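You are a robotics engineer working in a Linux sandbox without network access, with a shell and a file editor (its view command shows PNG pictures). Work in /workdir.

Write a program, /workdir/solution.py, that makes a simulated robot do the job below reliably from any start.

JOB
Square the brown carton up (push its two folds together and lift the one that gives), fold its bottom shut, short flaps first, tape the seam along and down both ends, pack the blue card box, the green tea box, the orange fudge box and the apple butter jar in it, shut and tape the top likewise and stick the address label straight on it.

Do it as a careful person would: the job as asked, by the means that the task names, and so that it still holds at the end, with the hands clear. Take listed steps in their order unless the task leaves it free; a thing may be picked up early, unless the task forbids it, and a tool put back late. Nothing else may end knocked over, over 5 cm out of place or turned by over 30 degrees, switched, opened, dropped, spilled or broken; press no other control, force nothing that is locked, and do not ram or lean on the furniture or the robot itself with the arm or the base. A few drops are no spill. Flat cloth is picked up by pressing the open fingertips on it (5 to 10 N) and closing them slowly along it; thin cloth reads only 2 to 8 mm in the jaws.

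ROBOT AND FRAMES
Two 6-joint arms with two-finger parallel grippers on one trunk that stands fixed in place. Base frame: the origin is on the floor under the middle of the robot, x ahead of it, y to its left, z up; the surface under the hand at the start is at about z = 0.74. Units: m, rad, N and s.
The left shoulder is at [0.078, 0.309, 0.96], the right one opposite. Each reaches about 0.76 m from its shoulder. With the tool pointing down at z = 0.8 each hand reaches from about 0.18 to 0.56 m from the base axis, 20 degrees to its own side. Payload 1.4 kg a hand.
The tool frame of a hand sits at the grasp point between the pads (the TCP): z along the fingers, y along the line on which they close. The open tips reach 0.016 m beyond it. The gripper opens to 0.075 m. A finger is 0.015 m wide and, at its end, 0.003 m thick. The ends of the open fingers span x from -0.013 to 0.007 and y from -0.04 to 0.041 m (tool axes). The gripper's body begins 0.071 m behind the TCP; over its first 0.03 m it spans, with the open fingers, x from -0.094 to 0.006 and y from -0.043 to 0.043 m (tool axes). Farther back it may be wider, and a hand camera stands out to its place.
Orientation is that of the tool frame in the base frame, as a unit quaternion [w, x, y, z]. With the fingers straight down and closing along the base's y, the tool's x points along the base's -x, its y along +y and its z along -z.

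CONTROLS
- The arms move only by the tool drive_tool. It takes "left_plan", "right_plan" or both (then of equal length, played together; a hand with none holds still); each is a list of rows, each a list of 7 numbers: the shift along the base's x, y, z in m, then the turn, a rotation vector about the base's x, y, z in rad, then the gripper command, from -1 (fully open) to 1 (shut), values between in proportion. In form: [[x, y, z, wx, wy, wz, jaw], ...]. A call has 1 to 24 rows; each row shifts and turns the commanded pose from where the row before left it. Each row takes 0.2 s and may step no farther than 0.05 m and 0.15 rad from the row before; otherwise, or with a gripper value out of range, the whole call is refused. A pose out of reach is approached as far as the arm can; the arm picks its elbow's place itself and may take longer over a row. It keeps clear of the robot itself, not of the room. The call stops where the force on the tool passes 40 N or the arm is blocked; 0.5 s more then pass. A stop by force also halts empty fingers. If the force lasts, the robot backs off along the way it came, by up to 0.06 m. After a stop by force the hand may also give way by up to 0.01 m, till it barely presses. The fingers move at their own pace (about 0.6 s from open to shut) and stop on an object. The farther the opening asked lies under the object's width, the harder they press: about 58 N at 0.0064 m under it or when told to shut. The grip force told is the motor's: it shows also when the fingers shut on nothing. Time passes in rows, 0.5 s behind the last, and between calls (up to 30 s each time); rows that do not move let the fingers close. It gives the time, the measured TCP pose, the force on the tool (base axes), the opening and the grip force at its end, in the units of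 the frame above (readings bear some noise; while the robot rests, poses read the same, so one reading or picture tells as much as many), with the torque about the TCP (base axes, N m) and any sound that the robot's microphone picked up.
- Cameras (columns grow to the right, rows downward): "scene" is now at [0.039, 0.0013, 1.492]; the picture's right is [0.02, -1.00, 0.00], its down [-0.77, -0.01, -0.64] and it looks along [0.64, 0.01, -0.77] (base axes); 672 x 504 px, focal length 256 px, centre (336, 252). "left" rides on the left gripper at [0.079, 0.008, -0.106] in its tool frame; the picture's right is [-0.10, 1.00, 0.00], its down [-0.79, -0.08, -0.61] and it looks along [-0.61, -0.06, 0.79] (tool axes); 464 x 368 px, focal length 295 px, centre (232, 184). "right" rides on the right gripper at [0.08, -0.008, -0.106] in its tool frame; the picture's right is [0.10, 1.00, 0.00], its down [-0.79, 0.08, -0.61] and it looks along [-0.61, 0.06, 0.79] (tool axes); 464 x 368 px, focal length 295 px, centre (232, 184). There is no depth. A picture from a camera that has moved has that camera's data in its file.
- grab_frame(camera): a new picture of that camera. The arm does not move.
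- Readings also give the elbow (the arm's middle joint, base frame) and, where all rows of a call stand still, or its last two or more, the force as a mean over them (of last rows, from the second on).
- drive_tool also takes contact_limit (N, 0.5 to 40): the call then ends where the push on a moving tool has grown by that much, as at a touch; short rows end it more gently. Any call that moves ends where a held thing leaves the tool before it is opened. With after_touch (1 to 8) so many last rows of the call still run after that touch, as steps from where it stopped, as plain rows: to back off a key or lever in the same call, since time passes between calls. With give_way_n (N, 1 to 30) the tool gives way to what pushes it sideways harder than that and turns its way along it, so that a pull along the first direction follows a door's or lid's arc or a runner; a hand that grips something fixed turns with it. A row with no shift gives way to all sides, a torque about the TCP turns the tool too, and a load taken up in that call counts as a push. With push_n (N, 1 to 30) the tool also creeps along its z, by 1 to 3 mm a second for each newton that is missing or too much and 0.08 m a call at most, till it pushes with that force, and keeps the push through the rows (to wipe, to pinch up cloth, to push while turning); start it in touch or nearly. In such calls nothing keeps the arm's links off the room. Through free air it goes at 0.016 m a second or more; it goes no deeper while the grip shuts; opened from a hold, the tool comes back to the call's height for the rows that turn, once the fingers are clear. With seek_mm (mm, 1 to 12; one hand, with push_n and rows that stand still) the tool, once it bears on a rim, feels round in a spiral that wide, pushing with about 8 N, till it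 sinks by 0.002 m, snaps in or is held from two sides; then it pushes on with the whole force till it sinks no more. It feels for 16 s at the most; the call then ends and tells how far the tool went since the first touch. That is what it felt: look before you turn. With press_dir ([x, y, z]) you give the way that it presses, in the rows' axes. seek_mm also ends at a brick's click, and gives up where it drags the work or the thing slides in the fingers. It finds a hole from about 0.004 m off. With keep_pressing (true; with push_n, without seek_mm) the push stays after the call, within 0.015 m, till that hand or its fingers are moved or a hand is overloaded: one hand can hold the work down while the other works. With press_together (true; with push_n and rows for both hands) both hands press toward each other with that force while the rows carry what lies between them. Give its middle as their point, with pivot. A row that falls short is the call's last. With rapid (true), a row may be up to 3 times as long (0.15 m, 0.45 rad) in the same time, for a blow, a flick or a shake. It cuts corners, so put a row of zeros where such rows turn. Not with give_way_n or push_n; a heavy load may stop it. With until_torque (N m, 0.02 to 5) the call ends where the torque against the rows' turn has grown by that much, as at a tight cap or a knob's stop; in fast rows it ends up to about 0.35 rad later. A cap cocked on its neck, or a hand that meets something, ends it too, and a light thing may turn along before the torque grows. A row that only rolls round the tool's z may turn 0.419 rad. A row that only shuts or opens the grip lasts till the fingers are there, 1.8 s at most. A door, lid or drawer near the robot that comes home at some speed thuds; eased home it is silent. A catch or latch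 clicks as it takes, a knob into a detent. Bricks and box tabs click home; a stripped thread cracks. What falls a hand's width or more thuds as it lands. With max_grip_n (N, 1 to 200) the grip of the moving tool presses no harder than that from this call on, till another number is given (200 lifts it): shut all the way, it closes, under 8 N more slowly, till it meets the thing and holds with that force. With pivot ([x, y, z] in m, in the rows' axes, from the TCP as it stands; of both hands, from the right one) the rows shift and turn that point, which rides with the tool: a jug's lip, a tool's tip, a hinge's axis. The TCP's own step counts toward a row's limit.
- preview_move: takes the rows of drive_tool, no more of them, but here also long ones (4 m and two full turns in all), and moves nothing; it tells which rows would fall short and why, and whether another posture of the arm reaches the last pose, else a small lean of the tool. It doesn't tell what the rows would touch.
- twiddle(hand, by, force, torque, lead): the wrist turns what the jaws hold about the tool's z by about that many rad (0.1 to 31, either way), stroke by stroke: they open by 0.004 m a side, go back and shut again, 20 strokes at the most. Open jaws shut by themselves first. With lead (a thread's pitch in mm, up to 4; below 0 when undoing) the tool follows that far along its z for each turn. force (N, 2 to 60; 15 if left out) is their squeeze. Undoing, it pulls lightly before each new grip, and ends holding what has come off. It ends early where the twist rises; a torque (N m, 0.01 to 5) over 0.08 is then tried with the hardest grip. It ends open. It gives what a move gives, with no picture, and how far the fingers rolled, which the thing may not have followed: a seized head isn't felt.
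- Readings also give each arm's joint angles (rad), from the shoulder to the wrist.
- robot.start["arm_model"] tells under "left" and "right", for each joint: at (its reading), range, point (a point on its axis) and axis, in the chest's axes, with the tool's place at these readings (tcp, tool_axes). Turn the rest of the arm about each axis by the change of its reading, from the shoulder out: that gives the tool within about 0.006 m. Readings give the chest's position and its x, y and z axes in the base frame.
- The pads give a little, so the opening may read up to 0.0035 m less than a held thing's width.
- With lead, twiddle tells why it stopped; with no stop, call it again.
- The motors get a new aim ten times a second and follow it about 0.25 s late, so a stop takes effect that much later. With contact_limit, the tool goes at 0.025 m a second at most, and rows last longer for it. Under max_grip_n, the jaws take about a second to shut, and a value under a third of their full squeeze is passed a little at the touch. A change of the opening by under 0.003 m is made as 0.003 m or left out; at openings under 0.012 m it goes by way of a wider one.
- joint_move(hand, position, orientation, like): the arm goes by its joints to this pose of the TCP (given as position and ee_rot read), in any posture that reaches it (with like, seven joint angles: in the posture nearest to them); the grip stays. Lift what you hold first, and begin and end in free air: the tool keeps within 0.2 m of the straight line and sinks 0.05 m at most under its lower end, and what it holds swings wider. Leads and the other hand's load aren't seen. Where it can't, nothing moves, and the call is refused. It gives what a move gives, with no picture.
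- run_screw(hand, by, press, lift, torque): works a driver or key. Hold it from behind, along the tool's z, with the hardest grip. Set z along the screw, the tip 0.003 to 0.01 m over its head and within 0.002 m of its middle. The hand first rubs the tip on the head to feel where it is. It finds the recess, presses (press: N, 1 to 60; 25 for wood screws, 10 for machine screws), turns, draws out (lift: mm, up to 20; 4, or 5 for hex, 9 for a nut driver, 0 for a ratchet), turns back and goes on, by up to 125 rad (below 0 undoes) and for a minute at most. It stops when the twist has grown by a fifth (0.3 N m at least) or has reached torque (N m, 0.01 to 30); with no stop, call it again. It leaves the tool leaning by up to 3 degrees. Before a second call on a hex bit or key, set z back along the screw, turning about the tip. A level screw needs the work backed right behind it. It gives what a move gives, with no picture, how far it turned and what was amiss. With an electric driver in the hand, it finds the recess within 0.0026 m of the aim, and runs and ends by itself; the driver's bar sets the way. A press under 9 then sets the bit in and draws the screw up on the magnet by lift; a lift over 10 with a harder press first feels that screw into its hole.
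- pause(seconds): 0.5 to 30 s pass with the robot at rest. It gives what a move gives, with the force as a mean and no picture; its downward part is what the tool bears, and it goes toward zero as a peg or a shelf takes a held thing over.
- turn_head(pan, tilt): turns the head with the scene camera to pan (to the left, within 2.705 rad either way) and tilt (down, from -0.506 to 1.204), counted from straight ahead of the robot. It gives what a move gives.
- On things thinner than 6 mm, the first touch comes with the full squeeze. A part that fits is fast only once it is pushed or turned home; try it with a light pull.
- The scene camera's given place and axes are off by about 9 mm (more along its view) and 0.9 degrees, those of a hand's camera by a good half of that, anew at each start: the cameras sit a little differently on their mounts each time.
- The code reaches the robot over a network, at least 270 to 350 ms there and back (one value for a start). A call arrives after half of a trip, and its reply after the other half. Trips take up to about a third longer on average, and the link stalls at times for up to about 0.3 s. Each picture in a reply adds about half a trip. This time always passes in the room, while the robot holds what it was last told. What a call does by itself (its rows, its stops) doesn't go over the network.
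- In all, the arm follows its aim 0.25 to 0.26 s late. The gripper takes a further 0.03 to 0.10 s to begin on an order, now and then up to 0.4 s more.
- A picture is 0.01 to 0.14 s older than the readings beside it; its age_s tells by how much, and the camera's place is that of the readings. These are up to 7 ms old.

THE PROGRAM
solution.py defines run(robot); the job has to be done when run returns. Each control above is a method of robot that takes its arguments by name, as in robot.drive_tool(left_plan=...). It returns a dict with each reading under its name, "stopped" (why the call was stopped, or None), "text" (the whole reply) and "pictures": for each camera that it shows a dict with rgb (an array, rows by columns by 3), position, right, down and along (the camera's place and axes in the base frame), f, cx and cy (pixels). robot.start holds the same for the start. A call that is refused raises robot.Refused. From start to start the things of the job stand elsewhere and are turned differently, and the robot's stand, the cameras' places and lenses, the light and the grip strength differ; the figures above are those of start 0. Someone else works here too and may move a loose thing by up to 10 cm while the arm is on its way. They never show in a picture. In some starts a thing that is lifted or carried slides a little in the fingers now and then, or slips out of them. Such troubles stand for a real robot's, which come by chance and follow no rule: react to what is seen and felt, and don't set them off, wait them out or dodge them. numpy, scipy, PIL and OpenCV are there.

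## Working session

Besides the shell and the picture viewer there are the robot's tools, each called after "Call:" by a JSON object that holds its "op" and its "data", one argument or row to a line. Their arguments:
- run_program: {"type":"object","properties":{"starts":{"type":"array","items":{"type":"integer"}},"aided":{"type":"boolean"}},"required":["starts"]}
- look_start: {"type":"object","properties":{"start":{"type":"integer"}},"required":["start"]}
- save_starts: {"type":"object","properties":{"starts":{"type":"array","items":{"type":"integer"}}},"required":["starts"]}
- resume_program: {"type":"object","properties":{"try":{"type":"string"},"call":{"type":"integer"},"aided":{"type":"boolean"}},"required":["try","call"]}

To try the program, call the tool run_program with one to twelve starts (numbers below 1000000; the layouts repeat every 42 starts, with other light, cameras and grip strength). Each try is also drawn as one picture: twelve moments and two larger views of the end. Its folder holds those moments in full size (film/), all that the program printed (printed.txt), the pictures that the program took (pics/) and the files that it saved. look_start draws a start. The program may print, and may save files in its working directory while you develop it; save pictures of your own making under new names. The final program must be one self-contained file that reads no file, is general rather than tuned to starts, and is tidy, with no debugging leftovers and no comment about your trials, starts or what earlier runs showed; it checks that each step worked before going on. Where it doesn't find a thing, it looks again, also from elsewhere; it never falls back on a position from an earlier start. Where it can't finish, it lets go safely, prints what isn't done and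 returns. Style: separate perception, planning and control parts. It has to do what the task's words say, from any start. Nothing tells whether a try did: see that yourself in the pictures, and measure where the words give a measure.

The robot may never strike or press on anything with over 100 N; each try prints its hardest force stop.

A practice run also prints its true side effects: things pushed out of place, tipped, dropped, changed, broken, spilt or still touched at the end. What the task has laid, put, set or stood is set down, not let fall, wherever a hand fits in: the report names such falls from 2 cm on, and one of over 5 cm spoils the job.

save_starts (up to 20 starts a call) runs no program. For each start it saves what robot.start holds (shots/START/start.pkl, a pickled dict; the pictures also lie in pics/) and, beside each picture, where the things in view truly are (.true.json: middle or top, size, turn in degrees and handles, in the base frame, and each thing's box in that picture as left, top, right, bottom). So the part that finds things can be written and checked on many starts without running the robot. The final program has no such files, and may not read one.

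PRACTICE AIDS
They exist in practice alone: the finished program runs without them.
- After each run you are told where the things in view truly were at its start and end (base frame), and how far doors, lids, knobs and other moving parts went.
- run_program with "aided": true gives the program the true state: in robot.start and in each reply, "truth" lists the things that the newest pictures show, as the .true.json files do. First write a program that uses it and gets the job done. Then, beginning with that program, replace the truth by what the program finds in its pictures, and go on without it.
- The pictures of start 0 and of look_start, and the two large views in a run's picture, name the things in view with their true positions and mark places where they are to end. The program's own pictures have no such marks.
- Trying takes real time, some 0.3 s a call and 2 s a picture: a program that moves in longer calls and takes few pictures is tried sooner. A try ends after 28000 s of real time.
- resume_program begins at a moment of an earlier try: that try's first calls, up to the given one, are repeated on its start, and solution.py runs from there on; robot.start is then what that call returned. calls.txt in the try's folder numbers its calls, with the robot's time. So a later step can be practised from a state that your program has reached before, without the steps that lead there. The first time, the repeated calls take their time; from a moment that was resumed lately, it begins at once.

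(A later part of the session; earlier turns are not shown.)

View /workdir/v/a.png

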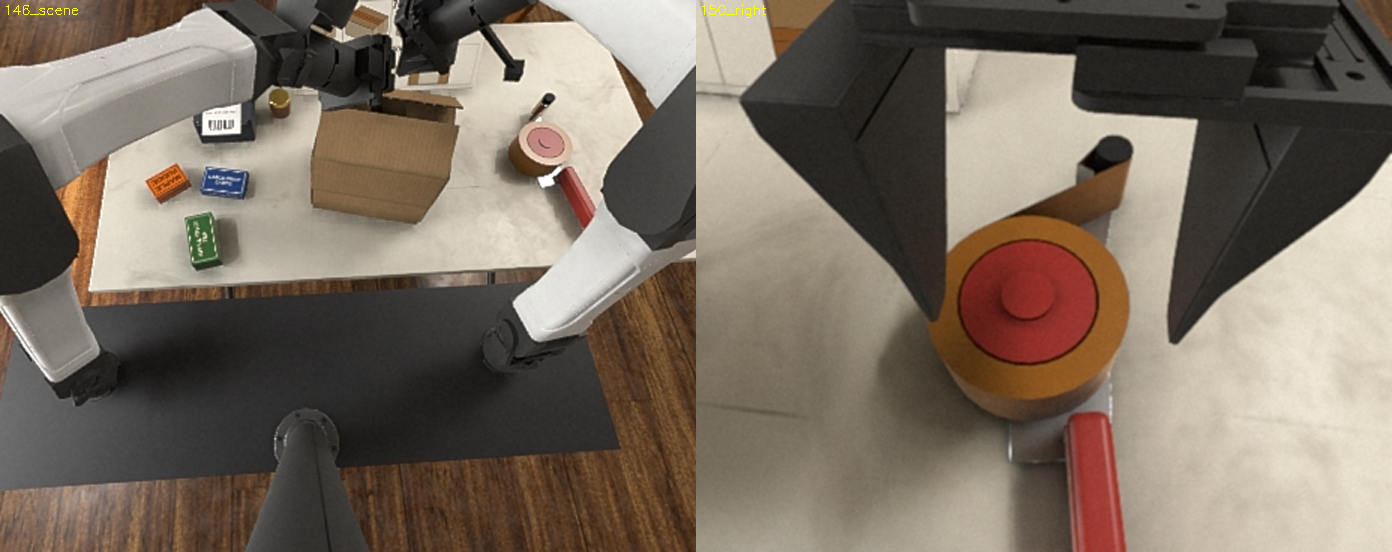

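```bash
cd /workdir
cat > gs.py <<'E'
from lib import *
def gunR(s,el):
    e=np.radians(el); z=V(0,0,1); u=-(np.cos(e)*s+np.sin(e)*z); v=-np.sin(e)*s+np.cos(e)*z; return np.c_[u,v,np.cross(u,v)]
def grasp(cam,beta,ug=-.205): return V(ug,.0325,0),Ry(-beta)@(DOWN if cam<0 else Rz(180)@DOWN)
def keys(c,sa,zt):
    s=Rz(sa)[:,0]; c=V(*c,zt); z=V(0,0,1)
    return [(c+s*a+z*b,gunR(s,el)) for a,b,el in((-.15,-.05,100),(-.127,0,90),(0,.013,70),(.12,.013,50),(.127,-.07,45),(.135,-.07,75))]
def marg(ks,g):
    m=[];pc=[]
    for p,R in ks:
        q,mm=aik(Rr,p+R@g[0],R@g[1]); m.append(mm); pc.append(plat_clear(arm_balls(Rr,q,.025)) if mm>0 else 1)
    return min(m),int(np.argmin(m)),min(pc)
if __name__=='__main__':
  for cam,beta in((-1,0),(-1,25),(-1,45),(1,0),(1,25),(1,-20)):
    g=grasp(cam,beta)
    pk=[[aik(Rr,V(x,y,.769),Rz(a)@g[1])[1] for a in(-20,0,20,45)] for x,y in((.25,-.48),(.37,-.56),(.42,-.66))]
    print(cam,beta,'pick',np.round(pk,1).tolist())
    for c in((.40,-.10),(.42,-.22)):
        o=''
        for sa in range(-120,241,20):
            m=[marg(keys(c,sa,zt),g) for zt in(.924,.85)]; mm=min(m)
            if mm[0]>-.15: o+=' %d:%.2f(%d)%s'%(sa,mm[0],mm[1],'p' if min(x[2] for x in m)<.01 else '')
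        print('   ',c,o)
E
python3 gs.py
```

```text
-1 0 pick [[0.8, 0.8, 0.8, 0.7], [0.7, 0.7, 0.8, 0.7], [-0.2, -0.1, 0.1, 0.4]]
    (0.4, -0.1) 
    (0.42, -0.22) 
-1 25 pick [[0.4, 0.5, 0.6, 0.4], [1.1, 1.1, 1.0, 0.5], [0.9, 0.8, 0.7, 0.4]]
    (0.4, -0.1) 
    (0.42, -0.22) 
-1 45 pick [[0.1, 0.3, 0.5, 0.1], [0.7, 0.8, 0.8, 0.3], [1.2, 0.9, 0.8, 0.1]]
    (0.4, -0.1) 
    (0.42, -0.22) 
1 0 pick [[-0.6, -0.2, 0.2, 0.6], [-0.7, -0.3, 0.1, 0.5], [-0.6, -0.2, 0.1, 0.4]]
    (0.4, -0.1)  80:0.02(0) 100:0.26(0) 120:0.31(4) 140:0.09(4)p 160:-0.14(4)
    (0.42, -0.22)  40:-0.07(3) 60:-0.02(0) 80:0.17(0) 100:0.30(4) 120:0.09(4) 140:-0.15(4)
1 25 pick [[-0.5, 0.0, 0.5, 0.8], [-0.6, -0.2, 0.2, 0.7], [-0.6, -0.2, 0.2, 0.2]]
    (0.4, -0.1)  120:0.43(4) 140:0.59(5)
    (0.42, -0.22)  100:0.38(4) 120:0.52(4) 140:-0.01(0)
1 -20 pick [[-0.7, -0.4, -0.1, 0.4], [-0.8, -0.4, -0.1, 0.4], [-0.7, -0.3, -0.0, 0.4]]
    (0.4, -0.1) 
    (0.42, -0.22) 
```

```bash
cd /workdir
cat > s3.py <<'E'
def gunR(s,el):
    e=np.radians(el); z=V(0,0,1); u=-(np.cos(e)*s+np.sin(e)*z); v=-np.sin(e)*s+np.cos(e)*z; return np.c_[u,v,np.cross(u,v)]
GP=V(-.2,.0325,0); GR=Ry(-8)@Rz(180)@DOWN
def gun_t(p,R,jaw=1): return (p+R@GP,R@GR,jaw)
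ROLLER=-GR.T@GP
def gun_truth(b):
    for t in b.r['truth']:
        if 'tape' in t['name']: print('  ',{k:v for k,v in t.items() if k not in('box','foot_top_z')})
def look(b,h,at,d,R):
    o=V(.08,0,-.106); al=V(-.61,0,.79)
    b.go(h,V(*at)-R@(o+al*d),R,quiet=1); return b.pic(h)
def pick_gun(b,hp,yaw):
    p=V(*hp)+Rz(yaw)@V(.034,0,0); R=Rz(24)@GR
    b.go(Rr,p+[0,0,.12],Rz(110)@Ry(-8)@Rz(180)@DOWN,-1,quiet=1)
    b.go(Rr,p+[0,0,.08],R,-1); b.fine(Rr,(p+[0,0,-.004],R,-1)); b.grip(Rr,1); b.show(Rr); b.grip(Rr,-.3); b.grip(Rr,1)
    b.pic('scene'); gun_truth(b)
    b.go(Rr,p+[0,0,.10],R,step=.015); b.pic('scene'); gun_truth(b)
E
cat s3.py > e.py; cat >> e.py <<'E'
def run(robot):
    b=Bot(robot)
    b.go(L,*T([.33,.15,1.0],Ry(-20)@DOWN),quiet=1)
    b.go(Rr,*T([.40,-.40,1.0],Ry(-20)@DOWN,-1),quiet=1)
    pick_gun(b,(.345,-.569,.769),10)
    R=gunR(V(0,1,0),85)
    b.go(Rr,b.cmd[Rr][0]+[0,0,.1])
    b.go(Rr,*gun_t(V(.43,-.42,.90),R),step=.02,astep=.08); b.pic('scene'); gun_truth(b); b.pic(Rr)
E
./mk.sh e.py
```

```text
(no output)
```

Call:
{"op": "resume_program", "data": {
  "try": "039_start19",
  "call": 107,
  "aided": true
}}

```text
start 19: the program ran to its end; ended at 247 s after 17 calls; force stops 0; side effects: tape gun is still touched; picture: runs/041_start19/film.png
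truly, at the start (base frame, m): blue card box middle [0.434, 0.144, 0.75], turned -100.0 degrees; brown carton inside top [0.404, -0.172, 0.823], turned -87.0 degrees; green tea box middle [0.302, 0.18, 0.759], turned 10.0 degrees; orange fudge box middle [0.436, 0.259, 0.755], turned 123.0 degrees; apple butter jar middle [0.615, 0.021, 0.764], turned 136.0 degrees; address label middle [0.565, 0.14, 0.815], turned -90.0 degrees; brown carton left bottom flap middle [0.36, -0.144, 0.748], turned to 0.0 degrees (shut 90.0, open 0.0); brown carton front bottom flap middle [0.358, -0.174, 0.742], turned to 0.0 degrees (shut 90.0, open 0.0); brown carton left wall middle [0.447, -0.14, 0.748], turned to 2.0 degrees (shut 90.0, open 0.0); brown carton back bottom flap middle [0.364, -0.334, 0.751], turned to 0.0 degrees (shut 90.0, open 0.0); brown carton back wall middle [0.456, -0.33, 0.751], turned to 178.0 degrees (shut 90.0, open 0.0); brown carton left top flap middle [0.535, -0.136, 0.748], turned to 0.0 degrees (shut 90.0, open 0.0); brown carton front top flap middle [0.54, -0.166, 0.742], turned to 0.0 degrees (shut 90.0, open 0.0); brown carton back top flap middle [0.547, -0.326, 0.751], turned to 0.0 degrees (shut 90.0, open 0.0); red tape gun middle [0.434, -0.536, 0.769], turned 10.0 degrees; leaflet middle [0.759, -0.22, 0.873], turned -90.0 degrees
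truly, at the end (base frame, m): brown carton middle [0.347, -0.139, 0.871], turned -104.0 degrees; blue card box middle [0.434, 0.144, 0.75], turned -100.0 degrees; green tea box middle [0.302, 0.18, 0.759], turned 10.0 degrees; orange fudge box middle [0.436, 0.259, 0.755], turned 123.0 degrees; apple butter jar middle [0.621, 0.023, 0.764], turned 136.0 degrees; address label middle [0.565, 0.14, 0.815], turned -90.0 degrees; red tape gun middle [0.413, -0.441, 1.001], turned 177.0 degrees; brown carton right wall middle [0.4, -0.269, 0.871], turned to 88.4 degrees (shut 90.0, open 0.0); brown carton right bottom flap middle [0.411, -0.23, 0.913], turned to 97.5 degrees (shut 90.0, open 0.0); brown carton back bottom flap middle [0.474, -0.174, 0.946], turned to 53.4 degrees (shut 90.0, open 0.0); brown carton left bottom flap middle [0.442, -0.091, 0.913], turned to 96.8 degrees (shut 90.0, open 0.0); brown carton front bottom flap middle [0.379, -0.147, 0.946], turned to 53.3 degrees (shut 90.0, open 0.0); brown carton right top flap middle [0.4, -0.269, 0.784], turned to -0.0 degrees (shut 90.0, open 0.0); brown carton back wall middle [0.506, -0.182, 0.871], turned to 91.6 degrees (shut 90.0, open 0.0); label feeder middle [0.591, 0.14, 0.777], turned -90.0 degrees; brown carton front top flap middle [0.348, -0.139, 0.78], turned to 1.0 degrees (shut 90.0, open 0.0)
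truly, parts that move: brown carton left bottom flap turns from 90 (shut) to 0 (open) degrees: 0 at the start, 0 to 96.8 on the way, 96.8 at the end; brown carton front bottom flap turns from 90 (shut) to 0 (open) degrees: 0 at the start, 0 to 53.3 on the way, 53.3 at the end; brown carton left wall turns from 90 (shut) to 0 (open) degrees: 2 at the start, 2 to 88.4 on the way, 88.4 at the end; brown carton back bottom flap turns from 90 (shut) to 0 (open) degrees: 0 at the start, 0 to 53.4 on the way, 53.4 at the end; brown carton back wall turns from 90 (shut) to 0 (open) degrees: 178 at the start, 91.6 to 178 on the way, 91.6 at the end; brown carton left top flap turns from 90 (shut) to 0 (open) degrees: 0 at the start, 0 to 1.3 on the way, 1.3 at the end; brown carton front top flap turns from 90 (shut) to 0 (open) degrees: 0 at the start, 0 to 1 on the way, 1 at the end; brown carton back top flap turns from 90 (shut) to 0 (open) degrees: 0 at the start, 0 to 0 on the way, 0 at the end
222s r tip [ 380 -561  831] err [ 0  1 -2] 0.5deg push [-0.5 -0.3  1. ] g75.0
228s r tip [ 381 -562  749] err [0 0 0] 0.3deg push [-0.1 -0.1 -0.2] g75.0
229s r tip [ 383 -569  749]  push [-0.7  1.1  0.8] g21.8
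   {'name': 'red tape gun', 'centre': [0.42, -0.514, 0.769], 'size': [0.307, 0.125, 0.058], 'yaw': 24.0, 'tilt': 0, 'handles': [[0.342, -0.569, 0.769]]}
235s r tip [ 369 -560  836] err [-11   2 -17] 3.4deg push [-0.1  0.7  6.1] g21.8
   {'name': 'red tape gun', 'centre': [0.408, -0.51, 0.853], 'size': [0.307, 0.125, 0.058], 'yaw': 25.0, 'tilt': 4, 'handles': [[0.331, -0.565, 0.858]]}
237s r tip [ 371 -564  933] err [ -8  -2 -20] 3.5deg push [-0.3  0.7  6.6] g21.8
246s r tip [ 439 -428 1062] err [ -7   7 -36] 7.6deg push [-1.1  0.2  4.1] g21.8
   {'name': 'red tape gun', 'centre': [0.413, -0.441, 1.001], 'size': [0.307, 0.125, 0.058], 'yaw': 177.0, 'tilt': 80, 'handles': [[0.429, -0.424, 1.093]]}
```

```bash
cd /workdir && python3 hm.py 041 2 1.3 -2 -1; cat > /tmp/a.py <<'E'
from lib import *
exec(open('s3.py').read())
C=pickle.load(open('runs/041_start19/calls.pkl','rb'))
A=[];B=[]
for cmd,r,j in C[-4:]:
    q=np.array(r['right_joint angles'])[J]; qc,_=aik(Rr,*cmd[Rr]); tau=KP*(qc-q); p,R,P,Ax=ARM[Rr].fk(q,True)
    print(np.round(tau,2),r['right_force'],r['right_wrist_torque'])
    z=V(0,0,1)
    for i in range(6):
        wt=1/np.sqrt(KP[i]); A.append(wt*np.r_[np.cross(Ax[i],p-P[i])@z,[np.cross(Ax[i],(R@GR.T)[:,k])@z for k in range(2)]]); B.append(wt*tau[i])
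x=np.linalg.lstsq(np.array(A),np.array(B),rcond=None)[0]; print(x[0],x[1:]/x[0]+GP[:2])
E
PYTHONPATH=. python3 /tmp/a.py; tail -2 runs/041_start19/calls.txt
```

```text
123 246.1 s grab_frame
124 246.6 s grab_frameTraceback (most recent call last):
  File "/tmp/a.py", line 1, in <module>
    from lib import *
  File "/workdir/lib.py", line 1, in <module>
    import numpy as np, pickle, cv2
ModuleNotFoundError: No module named 'cv2'
```

View /workdir/v/a.png

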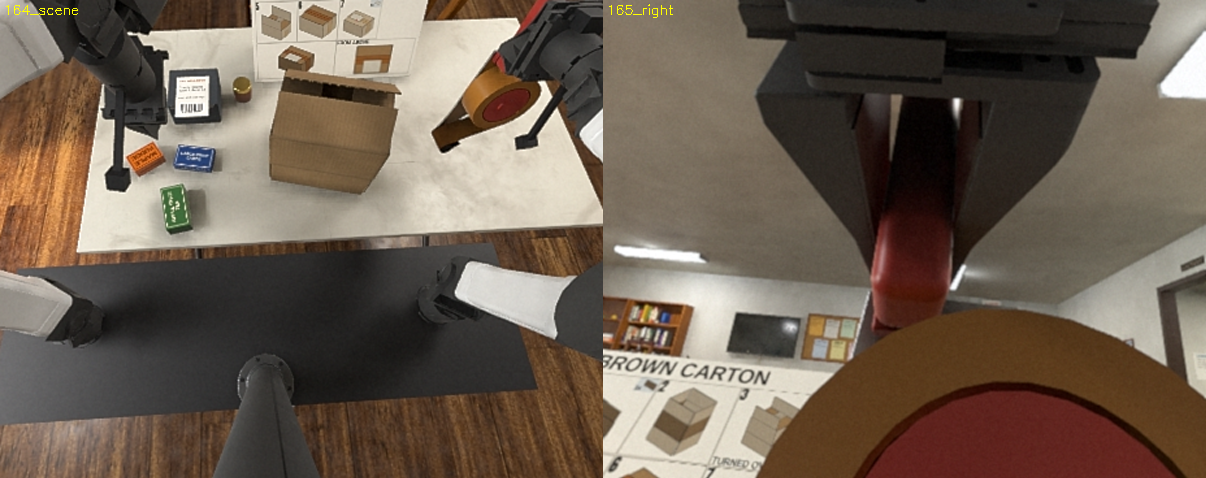

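```bash
cd /workdir && cp /tmp/a.py a_.py && python3 a_.py; rm a_.py
```

```text
[ 0.02 -1.77 -1.98  0.06 -0.42 -0.06] [0.3, 1.2, -6.8] [-0.24, 0.11, -0.05]
[ 0.1  -2.   -2.32  0.11 -0.42 -0.04] [-2.2, 4.8, -6.9] [-0.21, 0.15, -0.04]
[ 0.17 -1.76 -1.68 -0.55 -0.12  0.03] [2.0, -1.2, -2.3] [-0.14, -0.07, -0.04]
[-0.83 -1.05 -2.61 -0.75 -0.19 -0.18] [-0.2, 0.8, -4.1] [0.12, 0.0, -0.05]
4.535731006326583 [-0.1589  0.0508]
```

```bash
cd /workdir
python3 - <<'E'
s=open('lib.py').read()
s=s.replace("+A@np.array(M,float)\n","+A@np.array(M,float)\n        if h in s.load: tau=tau+np.cross(A,p+R@s.load[h][1]-P)@V(0,0,s.load[h][0])\n")
s=s.replace("s.lax=False;","s.lax=False; s.load={};")
s=s.replace("            s.rec(r)\n            if r['stopped']","            s.rec(r)\n            for l in r['text'].split('\\n'):\n                if 'sound' in l.lower() or 'heard' in l.lower(): print('  SND',l[:150])\n            if r['stopped']")
open('lib.py','w').write(s)
s=open('s3.py').read()
s=s.replace("GP=V(-.2,.0325,0)","GP=V(-.197,.0325,-.004)")
s+='''
GLOAD=(4.5,GR.T@(V(-.155,.05,0)-GP))
def roller(b): return b.p(Rr)+b.R(Rr)@ROLLER
def hold_flaps(b,c,W,y=.06):
    R=W@Rx(-48)@Rz(-90)@DOWN; j=-.45
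    b.go(L,*T(c+W@V(0,y+.06,.10),R,j),quiet=1); b.go(L,*T(c+W@V(0,y,.05),R,j),quiet=1)
    b.rows({L:b.path(L,[b.ff(L,T(c+W@V(0,y,z),R,j),[0,0,-F]) for z,F in((.03,3),(.015,9),(.002,17))],step=.006)}); b.show(L)
def gmove(b,c,W,pts,**kw):
    s=W[:,1]
    b.rows({Rr:b.path(Rr,[b.ff(Rr,gun_t(c+W@V(0,y,z),gunR(s,el)),W@V(0,fy,fz),at=ROLLER) for y,z,el,fy,fz in pts],**{'step':.008,'astep':.05,**kw})})
    u=W.T@(b.R(Rr)@GR.T)[:,0]
    print('%.0fs roller'%b.r['time'],np.round(W.T@(roller(b)-c)*1000).astype(int),'want',pts[-1][:3],'el %.0f'%np.degrees(np.arctan2(-u[2],-u[1])),'F',np.round(W.T@b.F(Rr),1))
'''
open('s3.py','w').write(s)
E
cat s2.py s3.py > e.py; cat >> e.py <<'E'
def run(robot):
    b=Bot(robot); b.load[Rr]=GLOAD
    c,W=stand_pose(b); print(c)
    hold_flaps(b,c,W); box_pose(b)
    gmove(b,c,W,[(-.18,-.04,92,0,0)],step=.02); b.pic('scene'); gun_truth(b)
    gmove(b,c,W,[(-.135,-.045,92,0,0),(-.127,-.045,92,3,0)]); box_pose(b); gun_truth(b)
    gmove(b,c,W,[(-.127,-.005,92,3,1)]); box_pose(b)
    gmove(b,c,W,[(-.122,.012,90,2,-2),(-.11,.016,90,1,-4),(-.05,.016,85,1,-4)]); box_pose(b);  gun_truth(b)
    gmove(b,c,W,[(0.0,.016,90,1,-4)]); box_pose(b)
E
./mk.sh e.py 041 124
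```

```text
124 246.6 s grab_frame
```

Call:
{"op": "resume_program", "data": {
  "try": "041_start19",
  "call": 124,
  "aided": true
}}

```text
start 19: the program ran to its end; ended at 252 s after 2 calls; force stops 0; side effects: tape gun is still touched; picture: runs/042_start19/film.png
truly, at the start (base frame, m): blue card box middle [0.434, 0.144, 0.75], turned -100.0 degrees; brown carton inside top [0.404, -0.172, 0.823], turned -87.0 degrees; green tea box middle [0.302, 0.18, 0.759], turned 10.0 degrees; orange fudge box middle [0.436, 0.259, 0.755], turned 123.0 degrees; apple butter jar middle [0.615, 0.021, 0.764], turned 136.0 degrees; address label middle [0.565, 0.14, 0.815], turned -90.0 degrees; brown carton left bottom flap middle [0.36, -0.144, 0.748], turned to 0.0 degrees (shut 90.0, open 0.0); brown carton front bottom flap middle [0.358, -0.174, 0.742], turned to 0.0 degrees (shut 90.0, open 0.0); brown carton left wall middle [0.447, -0.14, 0.748], turned to 2.0 degrees (shut 90.0, open 0.0); brown carton back bottom flap middle [0.364, -0.334, 0.751], turned to 0.0 degrees (shut 90.0, open 0.0); brown carton back wall middle [0.456, -0.33, 0.751], turned to 178.0 degrees (shut 90.0, open 0.0); brown carton left top flap middle [0.535, -0.136, 0.748], turned to 0.0 degrees (shut 90.0, open 0.0); brown carton front top flap middle [0.54, -0.166, 0.742], turned to 0.0 degrees (shut 90.0, open 0.0); brown carton back top flap middle [0.547, -0.326, 0.751], turned to 0.0 degrees (shut 90.0, open 0.0); red tape gun middle [0.434, -0.536, 0.769], turned 10.0 degrees; leaflet middle [0.759, -0.22, 0.873], turned -90.0 degrees
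truly, at the end (base frame, m): brown carton middle [0.347, -0.139, 0.871], turned -104.0 degrees; blue card box middle [0.434, 0.144, 0.75], turned -100.0 degrees; green tea box middle [0.302, 0.18, 0.759], turned 10.0 degrees; orange fudge box middle [0.436, 0.259, 0.755], turned 123.0 degrees; apple butter jar middle [0.621, 0.023, 0.764], turned 136.0 degrees; address label middle [0.565, 0.14, 0.815], turned -90.0 degrees; red tape gun middle [0.442, -0.439, 0.988], turned 6.0 degrees; brown carton left bottom flap middle [0.442, -0.091, 0.913], turned to 96.8 degrees (shut 90.0, open 0.0); brown carton front bottom flap middle [0.379, -0.147, 0.946], turned to 53.3 degrees (shut 90.0, open 0.0); brown carton back bottom flap middle [0.474, -0.174, 0.946], turned to 53.4 degrees (shut 90.0, open 0.0); brown carton right wall middle [0.4, -0.269, 0.871], turned to 88.4 degrees (shut 90.0, open 0.0); brown carton back wall middle [0.506, -0.182, 0.871], turned to 91.6 degrees (shut 90.0, open 0.0); brown carton right bottom flap middle [0.411, -0.23, 0.913], turned to 97.5 degrees (shut 90.0, open 0.0); brown carton front top flap middle [0.348, -0.139, 0.78], turned to 1.0 degrees (shut 90.0, open 0.0); brown carton right top flap middle [0.4, -0.269, 0.784], turned to -0.0 degrees (shut 90.0, open 0.0); label feeder middle [0.591, 0.14, 0.777], turned -90.0 degrees
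truly, parts that move: brown carton left bottom flap turns from 90 (shut) to 0 (open) degrees: 0 at the start, 0 to 96.8 on the way, 96.8 at the end; brown carton front bottom flap turns from 90 (shut) to 0 (open) degrees: 0 at the start, 0 to 53.3 on the way, 53.3 at the end; brown carton left wall turns from 90 (shut) to 0 (open) degrees: 2 at the start, 2 to 88.4 on the way, 88.4 at the end; brown carton back bottom flap turns from 90 (shut) to 0 (open) degrees: 0 at the start, 0 to 53.4 on the way, 53.4 at the end; brown carton back wall turns from 90 (shut) to 0 (open) degrees: 178 at the start, 91.6 to 178 on the way, 91.6 at the end; brown carton left top flap turns from 90 (shut) to 0 (open) degrees: 0 at the start, 0 to 1.3 on the way, 1.3 at the end; brown carton front top flap turns from 90 (shut) to 0 (open) degrees: 0 at the start, 0 to 1 on the way, 1 at the end; brown carton back top flap turns from 90 (shut) to 0 (open) degrees: 0 at the start, 0 to 0 on the way, 0 at the end
   BOX [ 427 -160  871] top [-0.  0. -1.] left [0.25 0.97 0.  ] 9 bbf=53 fbf=53 lbf=96 rbf=97 rw=88
[ 0.4267 -0.1604  0.9222]
  IK left [ 0.459 -0.033  1.033] [ 0.52  0.86  0.52  1.43  0.77 -1.17] 0.045
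  STOP left hand out of reach, approached as far as the arm can: row 16 (row 16: joint 4 at its end (1 is at the shoulder); short by 0.012 m and 0.087 rad)
```

```bash
cd /workdir && cat > sc.py <<'E'
import sys,cv2,glob,numpy as np
# sc.py RUN n x0 y0 x1 y1 scale cols : last n scene pics cropped
d=sorted(glob.glob('runs/%s_*'%sys.argv[1]))[-1]; n,x0,y0,x1,y1=map(int,sys.argv[2:7]); s=float(sys.argv[7]); c=int(sys.argv[8])
ims=[cv2.resize(cv2.imread(f)[y0:y1,x0:x1],None,fx=s,fy=s,interpolation=cv2.INTER_CUBIC) for f in sorted(glob.glob(d+'/pics/*scene.png'))[-n:]]
while len(ims)%c: ims.append(ims[0]*0)
cv2.imwrite('v/a.png',np.vstack([np.hstack(ims[i:i+c]) for i in range(0,len(ims),c)]))
E
python3 sc.py 042 4 330 120 500 250 3.2 2
```

```text
(no output)
```

View /workdir/v/a.png

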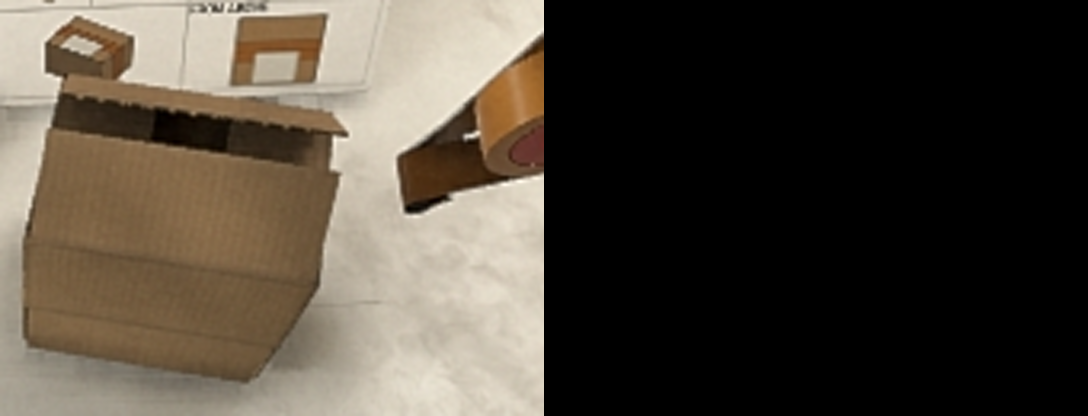

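```bash
cd /workdir && python3 - <<'E'
s=open('dry.py').read()
s=s.replace("""        s.start=pickle.load(open(f'/workdir/shots/{n}/start.pkl','rb')); s.n=0
        s.start['truth']=[t for f in glob.glob(f'/workdir/shots/{n}/pics/*.true.json') for t in json.load(open(f))['things']]
""","""        s.n=0; s.start=pickle.load(open(glob.glob(f'/workdir/runs/{n}_*/log.pkl')[0],'rb'))[int(sys.argv[2]) if len(sys.argv)>2 else -1]
        s.start['pictures']={k:None for k in('scene','left','right')}
""").replace("Mock(int(sys.argv[1]))","Mock(sys.argv[1])").replace("s.g={h:.075 for h in ARM}","s.g={h:s.start[h+'_finger_gap'] for h in ARM}")
open('dry.py','w').write(s)
E
cat >> s3.py <<'E'
def turn(b,to,yaw):
    c,W=stand_pose(b); y0=np.degrees(np.arctan2(W[1,0],W[0,0])); RR={L:Ry(-15)@Rx(-50)@DOWN,Rr:Ry(-15)@Rx(50)@DOWN}
    def hands(c,W,d,z,F=0): return [b.ff(h,T(c+W@V(0,sg*(.1135+d),z),RR[h],1),W@V(0,-sg*F,0)) for h,sg in((L,1),(Rr,-1))]
    b.go2(*hands(c,W,.05,.06)); b.go2(*hands(c,W,.02,-.06)); b.go2(*hands(c,W,0,-.06,3),step=.008)
    c=V(*to,c[2]); b.go2(*hands(c,Rz(yaw),.002,-.06,3),step=.005); b.go2(*hands(c,Rz(yaw),.03,-.05)); b.go2(*hands(c,Rz(yaw),.06,.08)); box_pose(b)
E
cat s2.py s3.py > e.py; cat >> e.py <<'E'
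def run(robot):
    b=Bot(robot)
    turn(b,(.41,-.14),30)
    b.go(L,*T([.33,.15,1.0],Ry(-20)@DOWN),quiet=1)
    b.go(Rr,*T([.40,-.40,1.0],Ry(-20)@DOWN,-1),quiet=1)
    pick_gun(b,(.345,-.569,.769),10); b.load[Rr]=GLOAD
    b.go(Rr,b.cmd[Rr][0]+[0,0,.1])
    b.go(Rr,*b.ff(Rr,gun_t(V(.48,-.38,.90),gunR(Rz(20)@V(0,1,0),85)),[0,0,0]),step=.02,astep=.08); b.pic('scene'); gun_truth(b); print(roller(b))
E
./mk.sh e.py; python3 dry.py 039
```

```text
dry ok 18 calls 32 scall 6 turn(b,(.41,-.14),30) {'right ik': (array([ 0.557, -0.32 ,  1.016]), array([-0.28,  1.03,  0.29,  1.54,  0.67, -0.44]), np.float64(0.003))}
call 17 b.go(Rr,*b.ff(Rr,gun_t(V(.48,-.38,.90),gunR(Rz(20)@V(0,1,0),85)),[0,0, {'right ik': (array([ 0.449, -0.459,  1.073]), array([-0.76,  0.49,  1.2 ,  1.54,  0.52,  2.06]), np.float64(0.455))}
call 18 b.go(Rr,*b.ff(Rr,gun_t(V(.48,-.38,.90),gunR(Rz(20)@V(0,1,0),85)),[0,0, {'right ik': (array([ 0.47 , -0.429,  1.103]), array([-0.69, -0.08,  2.4 ,  0.07,  0.23,  2.06]), np.float64(0.846))}
```

Call:
{"op": "resume_program", "data": {
  "try": "039_start19",
  "call": 107,
  "aided": true
}}

```text
start 19: the program ran to its end; ended at 255 s after 23 calls; force stops 0; side effects: tape gun is still touched; picture: runs/043_start19/film.png
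truly, at the start (base frame, m): blue card box middle [0.434, 0.144, 0.75], turned -100.0 degrees; brown carton inside top [0.404, -0.172, 0.823], turned -87.0 degrees; green tea box middle [0.302, 0.18, 0.759], turned 10.0 degrees; orange fudge box middle [0.436, 0.259, 0.755], turned 123.0 degrees; apple butter jar middle [0.615, 0.021, 0.764], turned 136.0 degrees; address label middle [0.565, 0.14, 0.815], turned -90.0 degrees; brown carton left bottom flap middle [0.36, -0.144, 0.748], turned to 0.0 degrees (shut 90.0, open 0.0); brown carton front bottom flap middle [0.358, -0.174, 0.742], turned to 0.0 degrees (shut 90.0, open 0.0); brown carton left wall middle [0.447, -0.14, 0.748], turned to 2.0 degrees (shut 90.0, open 0.0); brown carton back bottom flap middle [0.364, -0.334, 0.751], turned to 0.0 degrees (shut 90.0, open 0.0); brown carton back wall middle [0.456, -0.33, 0.751], turned to 178.0 degrees (shut 90.0, open 0.0); brown carton left top flap middle [0.535, -0.136, 0.748], turned to 0.0 degrees (shut 90.0, open 0.0); brown carton front top flap middle [0.54, -0.166, 0.742], turned to 0.0 degrees (shut 90.0, open 0.0); brown carton back top flap middle [0.547, -0.326, 0.751], turned to 0.0 degrees (shut 90.0, open 0.0); red tape gun middle [0.434, -0.536, 0.769], turned 10.0 degrees; leaflet middle [0.759, -0.22, 0.873], turned -90.0 degrees
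truly, at the end (base frame, m): brown carton middle [0.348, -0.167, 0.871], turned -63.0 degrees; blue card box middle [0.434, 0.144, 0.75], turned -100.0 degrees; green tea box middle [0.302, 0.18, 0.759], turned 10.0 degrees; orange fudge box middle [0.436, 0.259, 0.755], turned 123.0 degrees; apple butter jar middle [0.621, 0.023, 0.764], turned 136.0 degrees; address label middle [0.565, 0.14, 0.815], turned -90.0 degrees; red tape gun middle [0.426, -0.516, 0.973], turned 15.0 degrees; brown carton left wall middle [0.372, -0.033, 0.871], turned to 87.6 degrees (shut 90.0, open 0.0); brown carton left bottom flap middle [0.388, -0.07, 0.913], turned to 96.8 degrees (shut 90.0, open 0.0); brown carton left top flap middle [0.372, -0.034, 0.784], turned to 1.3 degrees (shut 90.0, open 0.0); brown carton back bottom flap middle [0.467, -0.114, 0.946], turned to 53.3 degrees (shut 90.0, open 0.0); brown carton front bottom flap middle [0.377, -0.152, 0.946], turned to 53.2 degrees (shut 90.0, open 0.0); brown carton back wall middle [0.497, -0.099, 0.871], turned to 92.4 degrees (shut 90.0, open 0.0); brown carton right wall middle [0.473, -0.233, 0.871], turned to 87.6 degrees (shut 90.0, open 0.0); brown carton right bottom flap middle [0.456, -0.196, 0.913], turned to 97.4 degrees (shut 90.0, open 0.0); label feeder middle [0.591, 0.14, 0.777], turned -90.0 degrees
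truly, parts that move: brown carton left bottom flap turns from 90 (shut) to 0 (open) degrees: 0 at the start, 0 to 96.8 on the way, 96.8 at the end; brown carton front bottom flap turns from 90 (shut) to 0 (open) degrees: 0 at the start, 0 to 53.3 on the way, 53.2 at the end; brown carton left wall turns from 90 (shut) to 0 (open) degrees: 2 at the start, 2 to 88.5 on the way, 87.6 at the end; brown carton back bottom flap turns from 90 (shut) to 0 (open) degrees: 0 at the start, 0 to 53.4 on the way, 53.3 at the end; brown carton back wall turns from 90 (shut) to 0 (open) degrees: 178 at the start, 91.6 to 178 on the way, 92.4 at the end; brown carton left top flap turns from 90 (shut) to 0 (open) degrees: 0 at the start, 0 to 1.3 on the way, 1.3 at the end; brown carton front top flap turns from 90 (shut) to 0 (open) degrees: 0 at the start, 0 to 1 on the way, 0.4 at the end; brown carton back top flap turns from 90 (shut) to 0 (open) degrees: 0 at the start, 0 to 0 on the way, 0 at the end
   BOX [ 426 -160  871] top [-0.  0. -1.] left [0.25 0.97 0.  ] 10 bbf=53 fbf=53 lbf=96 lw=88 rbf=97 rw=88
212s l tip [468  -2 988] err [2 0 6] 1.4deg push [ 0.1 -2.  -0.5] g0.0
212s r tip [ 386 -319  981] err [ 0  1 -1] 0.6deg push [-0.2 -0.   0.6] g0.0
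214s l tip [462 -29 870] err [2 2 8] 0.8deg push [ 0.7 -3.3 -1.8] g0.0
214s r tip [ 394 -291  865] err [ 1 -2  2] 0.4deg push [ 0.3  1.2 -1.1] g0.0
216s l tip [454 -49 869] err [ 7 12  1] 2.3deg push [ 0.1 -5.5 -1.8] g0.0
216s r tip [ 398 -270  864] err [-2 -8 -3] 1.6deg push [ 0.7  2.7 -0.7] g0.0
220s l tip [358 -40 864] err [-4  8 -8] 3.3deg push [ 1.3 -4.4 -0.4] g0.0
220s r tip [ 465 -241  862] err [  7 -12  -3] 3.9deg push [-1.2  3.5  0. ] g0.0
222s l tip [341 -17 874] err [ 3 -2  2] 0.6deg push [-0.2 -0.6  0.4] g0.0
222s r tip [ 481 -266  873] err [ 0 -1  1] 0.7deg push [ 0.5  1.1 -0.5] g0.0
224s l tip [ 324    9 1001] err [ 0 -1 -1] 0.8deg push [-0.5  0.5  1.1] g0.0
224s r tip [ 575 -310 1008] err [12 -1  2] 3.6deg push [-3.9 -0.2 -0.1] g0.0
   BOX [ 422 -133  871] top [ 0.  0. -1.] left [-0.44  0.9   0.  ] 10 bbf=53 fbf=53 lbf=96 lw=87 rbf=97 rw=87
236s r tip [ 380 -562  832] err [-1  0 -1] 0.4deg push [ 0.1 -0.2  0.4] g75.0
243s r tip [ 380 -562  749] err [0 0 0] 0.2deg push [ 0.5  0.1 -1. ] g75.0
245s r tip [ 384 -570  751]  push [ 0.1  1.1 -0.7] g21.8
   {'name': 'red tape gun', 'centre': [0.422, -0.515, 0.769], 'size': [0.307, 0.125, 0.058], 'yaw': 24.0, 'tilt': 0, 'handles': [[0.344, -0.57, 0.769]]}
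250s r tip [ 370 -560  837] err [ -9   2 -16] 3.2deg push [-0.   0.6  5.5] g21.8
   {'name': 'red tape gun', 'centre': [0.41, -0.51, 0.856], 'size': [0.307, 0.125, 0.058], 'yaw': 24.0, 'tilt': 4, 'handles': [[0.332, -0.565, 0.86]]}
252s r tip [ 374 -564  935] err [ -5  -2 -18] 3.4deg push [-0.1  0.5  5.9] g21.8
  IK right [ 0.39  -0.546  0.986] [-0.83  0.56  1.13  1.54  1.33  2.06] 0.022
  STOP right hand out of reach, approached as far as the arm can: row 4 (row 4: joint 4, 6 at its end (1 is at the shoulder); short by 0.007 m and 0.07 rad)
```

```bash
cd /workdir && python3 - <<'E'
s=open('lib.py').read()
s=s.replace("    def stiff(s,h","""    def jgo(s,h,t,step=.12):
        q0,_=aik(h,*s.cmd[h]); t=s.ff(h,t,[0,0,0]); q1,m=aik(h,t[0],t[1]); assert m>0,(m,q1); n=int(np.abs(q1-q0).max()/step)+1
        s.rows({h:s.path(h,[(*ARM[h].fk(q0+(q1-q0)*k/n),t[2]) for k in range(1,n+1)],step=.045,astep=.14)})
    def stiff(s,h""")
s=s.replace("q,e=ARM[h].ik(t[0],t[1],s.q(h)); p,R,P,A=ARM[h].fk(q,True)\n        tau","q,m=aik(h,t[0],t[1]); q=q if m>0 else ARM[h].ik(t[0],t[1],s.q(h))[0]; p,R,P,A=ARM[h].fk(q,True)\n        tau")
open('lib.py','w').write(s)
E
tail -3 runs/043_start19/calls.txt
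cat s2.py s3.py > e.py; cat >> e.py <<'E'
def run(robot):
    b=Bot(robot); b.load[Rr]=GLOAD
    c,W=stand_pose(b); print(c)
    b.jgo(Rr,gun_t(V(.46,-.44,.92),gunR(V(0,1,0),80)))
    b.jgo(Rr,gun_t(c+W@V(0,-.18,-.04),gunR(W[:,1],90)))
    hold_flaps(b,c,W); box_pose(b)
    gmove(b,c,W,[(-.18,-.04,92,0,0)],step=.02); b.pic('scene'); gun_truth(b)
    gmove(b,c,W,[(-.135,-.045,92,0,0),(-.127,-.045,92,3,0)]); box_pose(b); gun_truth(b)
    gmove(b,c,W,[(-.127,-.005,92,3,1)]); box_pose(b)
    gmove(b,c,W,[(-.122,.012,90,2,-2),(-.11,.016,90,1,-4),(-.05,.016,85,1,-4)]); box_pose(b);  gun_truth(b)
    gmove(b,c,W,[(0.0,.016,90,1,-4)]); box_pose(b)
E
./mk.sh e.py 043 129; python3 dry.py 043
```

```text
128 250.8 s grab_frame
129 252.5 s drive_tool
130 254.5 s drive_tool
dry ok 12 calls 25 s129 252.5 s drive_tool
```

Call:
{"op": "resume_program", "data": {
  "try": "043_start19",
  "call": 129,
  "aided": true
}}

```text
start 19: the program ran to its end; ended at 291 s after 19 calls; force stops 0; side effects: care carton back bottom is still touched; care carton front bottom is still touched; tape gun is still touched; picture: runs/044_start19/film.png
truly, at the start (base frame, m): blue card box middle [0.434, 0.144, 0.75], turned -100.0 degrees; brown carton inside top [0.404, -0.172, 0.823], turned -87.0 degrees; green tea box middle [0.302, 0.18, 0.759], turned 10.0 degrees; orange fudge box middle [0.436, 0.259, 0.755], turned 123.0 degrees; apple butter jar middle [0.615, 0.021, 0.764], turned 136.0 degrees; address label middle [0.565, 0.14, 0.815], turned -90.0 degrees; brown carton left bottom flap middle [0.36, -0.144, 0.748], turned to 0.0 degrees (shut 90.0, open 0.0); brown carton front bottom flap middle [0.358, -0.174, 0.742], turned to 0.0 degrees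 (shut 90.0, open 0.0); brown carton left wall middle [0.447, -0.14, 0.748], turned to 2.0 degrees (shut 90.0, open 0.0); brown carton back bottom flap middle [0.364, -0.334, 0.751], turned to 0.0 degrees (shut 90.0, open 0.0); brown carton back wall middle [0.456, -0.33, 0.751], turned to 178.0 degrees (shut 90.0, open 0.0); brown carton left top flap middle [0.535, -0.136, 0.748], turned to 0.0 degrees (shut 90.0, open 0.0); brown carton front top flap middle [0.54, -0.166, 0.742], turned to 0.0 degrees (shut 90.0, open 0.0); brown carton back top flap middle [0.547, -0.326, 0.751], turned to 0.0 degrees (shut 90.0, open 0.0); red tape gun middle [0.434, -0.536, 0.769], turned 10.0 degrees; leaflet middle [0.759, -0.22, 0.873], turned -90.0 degrees
truly, at the end (base frame, m): brown carton middle [0.31, -0.1, 0.871], turned -71.0 degrees; blue card box middle [0.434, 0.144, 0.75], turned -100.0 degrees; brown carton inside top [0.388, -0.074, 0.916], turned -71.0 degrees; green tea box middle [0.302, 0.18, 0.759], turned 10.0 degrees; orange fudge box middle [0.436, 0.259, 0.755], turned 123.0 degrees; brown carton back bottom flap middle [0.428, -0.066, 0.922], turned to 90.5 degrees (shut 90.0, open 0.0); brown carton front bottom flap middle [0.349, -0.087, 0.922], turned to 90.5 degrees (shut 90.0, open 0.0); brown carton left bottom flap middle [0.365, -0.009, 0.913], turned to 96.8 degrees (shut 90.0, open 0.0); red tape gun middle [0.45, -0.22, 1.048], turned -116.0 degrees; brown carton right bottom flap middle [0.413, -0.144, 0.913], turned to 97.6 degrees (shut 90.0, open 0.0); brown carton back wall middle [0.467, -0.053, 0.871], turned to 92.1 degrees (shut 90.0, open 0.0); brown carton left wall middle [0.353, 0.03, 0.871], turned to 87.9 degrees (shut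 90.0, open 0.0); brown carton right wall middle [0.424, -0.182, 0.871], turned to 87.9 degrees (shut 90.0, open 0.0); brown carton front top flap middle [0.31, -0.1, 0.78], turned to 0.4 degrees (shut 90.0, open 0.0); brown carton left top flap middle [0.353, 0.029, 0.784], turned to 1.2 degrees (shut 90.0, open 0.0); brown carton right top flap middle [0.424, -0.182, 0.784], turned to 0.0 degrees (shut 90.0, open 0.0)
truly, parts that move: brown carton left bottom flap turns from 90 (shut) to 0 (open) degrees: 0 at the start, 0 to 96.8 on the way, 96.8 at the end; brown carton front bottom flap turns from 90 (shut) to 0 (open) degrees: 0 at the start, 0 to 90.5 on the way, 90.5 at the end; brown carton left wall turns from 90 (shut) to 0 (open) degrees: 2 at the start, 2 to 88.5 on the way, 87.9 at the end; brown carton back bottom flap turns from 90 (shut) to 0 (open) degrees: 0 at the start, 0 to 90.5 on the way, 90.5 at the end; brown carton back wall turns from 90 (shut) to 0 (open) degrees: 178 at the start, 91.6 to 178 on the way, 92.1 at the end; brown carton left top flap turns from 90 (shut) to 0 (open) degrees: 0 at the start, 0 to 1.3 on the way, 1.2 at the end; brown carton front top flap turns from 90 (shut) to 0 (open) degrees: 0 at the start, 0 to 1 on the way, 0.4 at the end; brown carton back top flap turns from 90 (shut) to 0 (open) degrees: 0 at the start, 0 to 0.8 on the way, 0.8 at the end
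   BOX [ 422 -133  871] top [-0.  0. -1.] left [-0.44  0.9   0.  ] 8 bbf=53 fbf=53 lbf=96 lw=87 rw=87
[ 0.4221 -0.1331  0.9221]
276s l tip [395 -77 928]  push [  0.9  -1.9 -18.7] g54.2
   BOX [ 423 -135  871] top [-0.  0. -1.] left [-0.45  0.89  0.  ] 10 bbf=90 fbf=90 lbf=96 lw=87 rbf=97 rw=87
278s roller [   3 -180  -39] want (-0.18, -0.04, 92) el 92 F [-2.4  2.9 -5. ]
   {'name': 'red tape gun', 'centre': [0.527, -0.342, 1.012], 'size': [0.307, 0.125, 0.058], 'yaw': 157.0, 'tilt': 87, 'handles': [[0.526, -0.33, 1.107]]}
281s roller [   3 -126  -42] want (-0.127, -0.045, 92) el 92 F [-3.6 -1.8 -7.1]
   BOX [ 423 -135  871] top [-0.  0. -1.] left [-0.45  0.9   0.  ] 10 bbf=90 fbf=90 lbf=96 lw=87 rbf=97 rw=87
   {'name': 'red tape gun', 'centre': [0.504, -0.301, 1.008], 'size': [0.307, 0.125, 0.058], 'yaw': 161.0, 'tilt': 87, 'handles': [[0.503, -0.288, 1.103]]}
284s roller [   5 -126    1] want (-0.127, -0.005, 92) el 92 F [ 0.  -3.1 -4.9]
   BOX [ 423 -135  871] top [-0.  0. -1.] left [-0.45  0.9   0.  ] 10 bbf=90 fbf=90 lbf=96 lw=87 rbf=97 rw=87
288s roller [ -14 -106    2] want (-0.05, 0.016, 85) el 78 F [ 1.6 -9.1 -1.8]
   BOX [ 412 -129  874] top [ 0.01 -0.02 -1.  ] left [-0.37  0.93 -0.02] 10 bbf=90 fbf=90 lbf=96 lw=87 rbf=97 rw=87
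   {'name': 'red tape gun', 'centre': [0.47, -0.258, 1.061], 'size': [0.307, 0.125, 0.058], 'yaw': -98.0, 'tilt': 83, 'handles': [[0.467, -0.218, 1.147]]}
  SND heard: rip
291s roller [-19 -46  -8] want (0.0, 0.016, 90) el 84 F [ 1.3 -6.9 -2.7]
   BOX [388 -76 871] top [-0.  0. -1.] left [-0.31  0.95  0.  ] 10 bbf=90 fbf=90 lbf=96 lw=87 rbf=97 rw=87
```

```bash
cd /workdir && python3 sc.py 044 4 320 120 490 250 3.2 2
```

```text
(no output)
```

View /workdir/v/a.png

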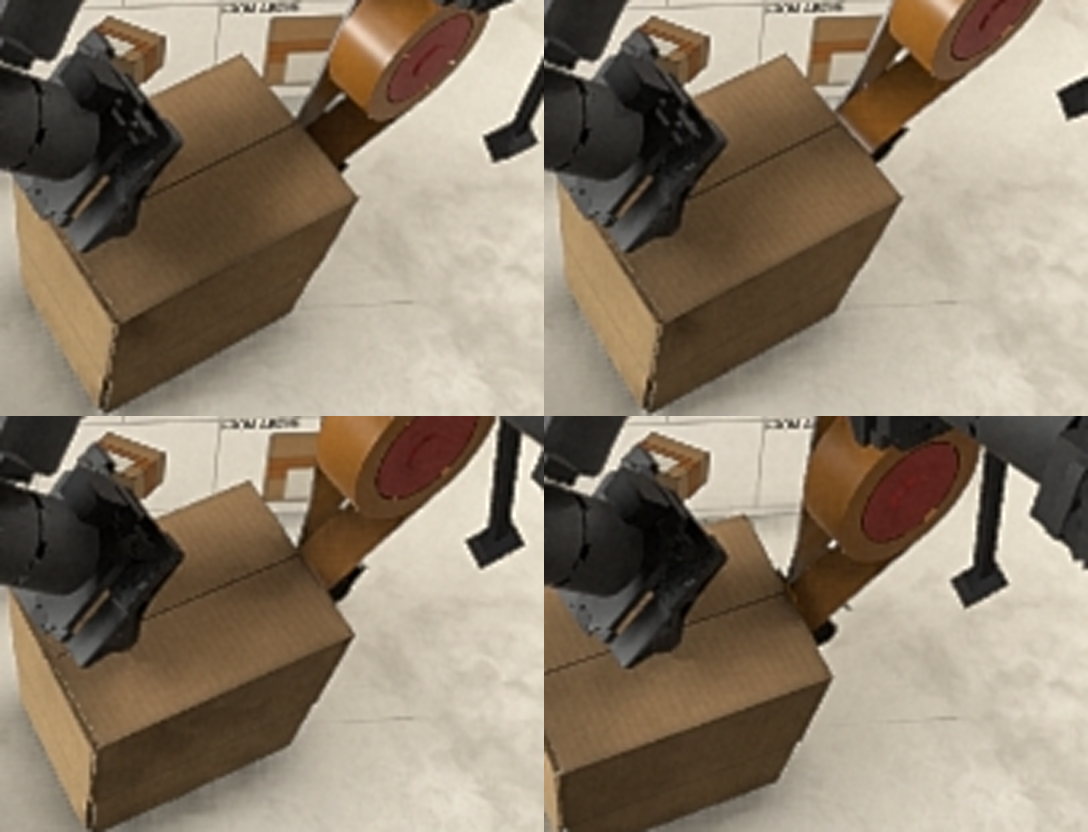

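```bash
cd /workdir
cat >> s3.py <<'E'
def true_roller(b):
    t=[t for t in b.r['truth'] if t['name']=='red tape gun'][0]; G=b.R(Rr)@GR.T
    d=V(*t['centre'])-t['handles'][0]; a=G@V(.0935,.017,0); G=rotv(np.cross(a,d)/np.linalg.norm(a)/np.linalg.norm(d))@G
    return V(*t['centre'])+G@V(.1405,-.0495,0),G
def rep(b,pic=True):
    cc,W=stand_pose(b); p,G=true_roller(b); u=W.T@G[:,0]
    print('   true',np.round(W.T@(p-cc)*1000).astype(int),'el %.0f'%np.degrees(np.arctan2(-u[2],-u[1])),'w',np.round(W.T@G[:,2],2))
    ex=[t for t in b.r['truth'] if 'tape' in t['name'] and 'gun' not in t['name']]
    if ex: print(ex)
    return p-roller(b)
E
grep -c . runs/044_start19/calls.txt; sed -n '130,142p' runs/044_start19/calls.txt | tr '\n' ' '
cat s2.py s3.py > e.py; cat >> e.py <<'E'
def run(robot):
    b=Bot(robot); b.load[Rr]=GLOAD
    c,W=stand_pose(b); c=c-rep(b)
    gmove(b,c,W,[(-.135,-.055,92,0,0),(-.127,-.055,92,3,0)]); rep(b)
    gmove(b,c,W,[(-.127,-.02,92,2,3)]); rep(b)
    gmove(b,c,W,[(-.127,.025,92,1,4)]); rep(b)
    gmove(b,c,W,[(-.11,.025,90,3,2),(-.09,.018,90,3,-3)]); rep(b)
    gmove(b,c,W,[(-.04,.016,88,3,-4)]); rep(b)
    gmove(b,c,W,[(0.0,.016,88,3,-4)]); rep(b)
E
./mk.sh e.py 044 140
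```

```text
148
130 252.8 s grab_frame 131 258.8 s drive_tool 132 262.1 s drive_tool 133 264.1 s drive_tool 134 267.1 s drive_tool 135 268.4 s drive_tool 136 274.1 s drive_tool 137 276.3 s drive_tool 138 276.6 s grab_frame 139 277.9 s drive_tool 140 278.3 s grab_frame 141 281.3 s drive_tool 142 281.7 s grab_frame 140 278.3 s grab_frame
```

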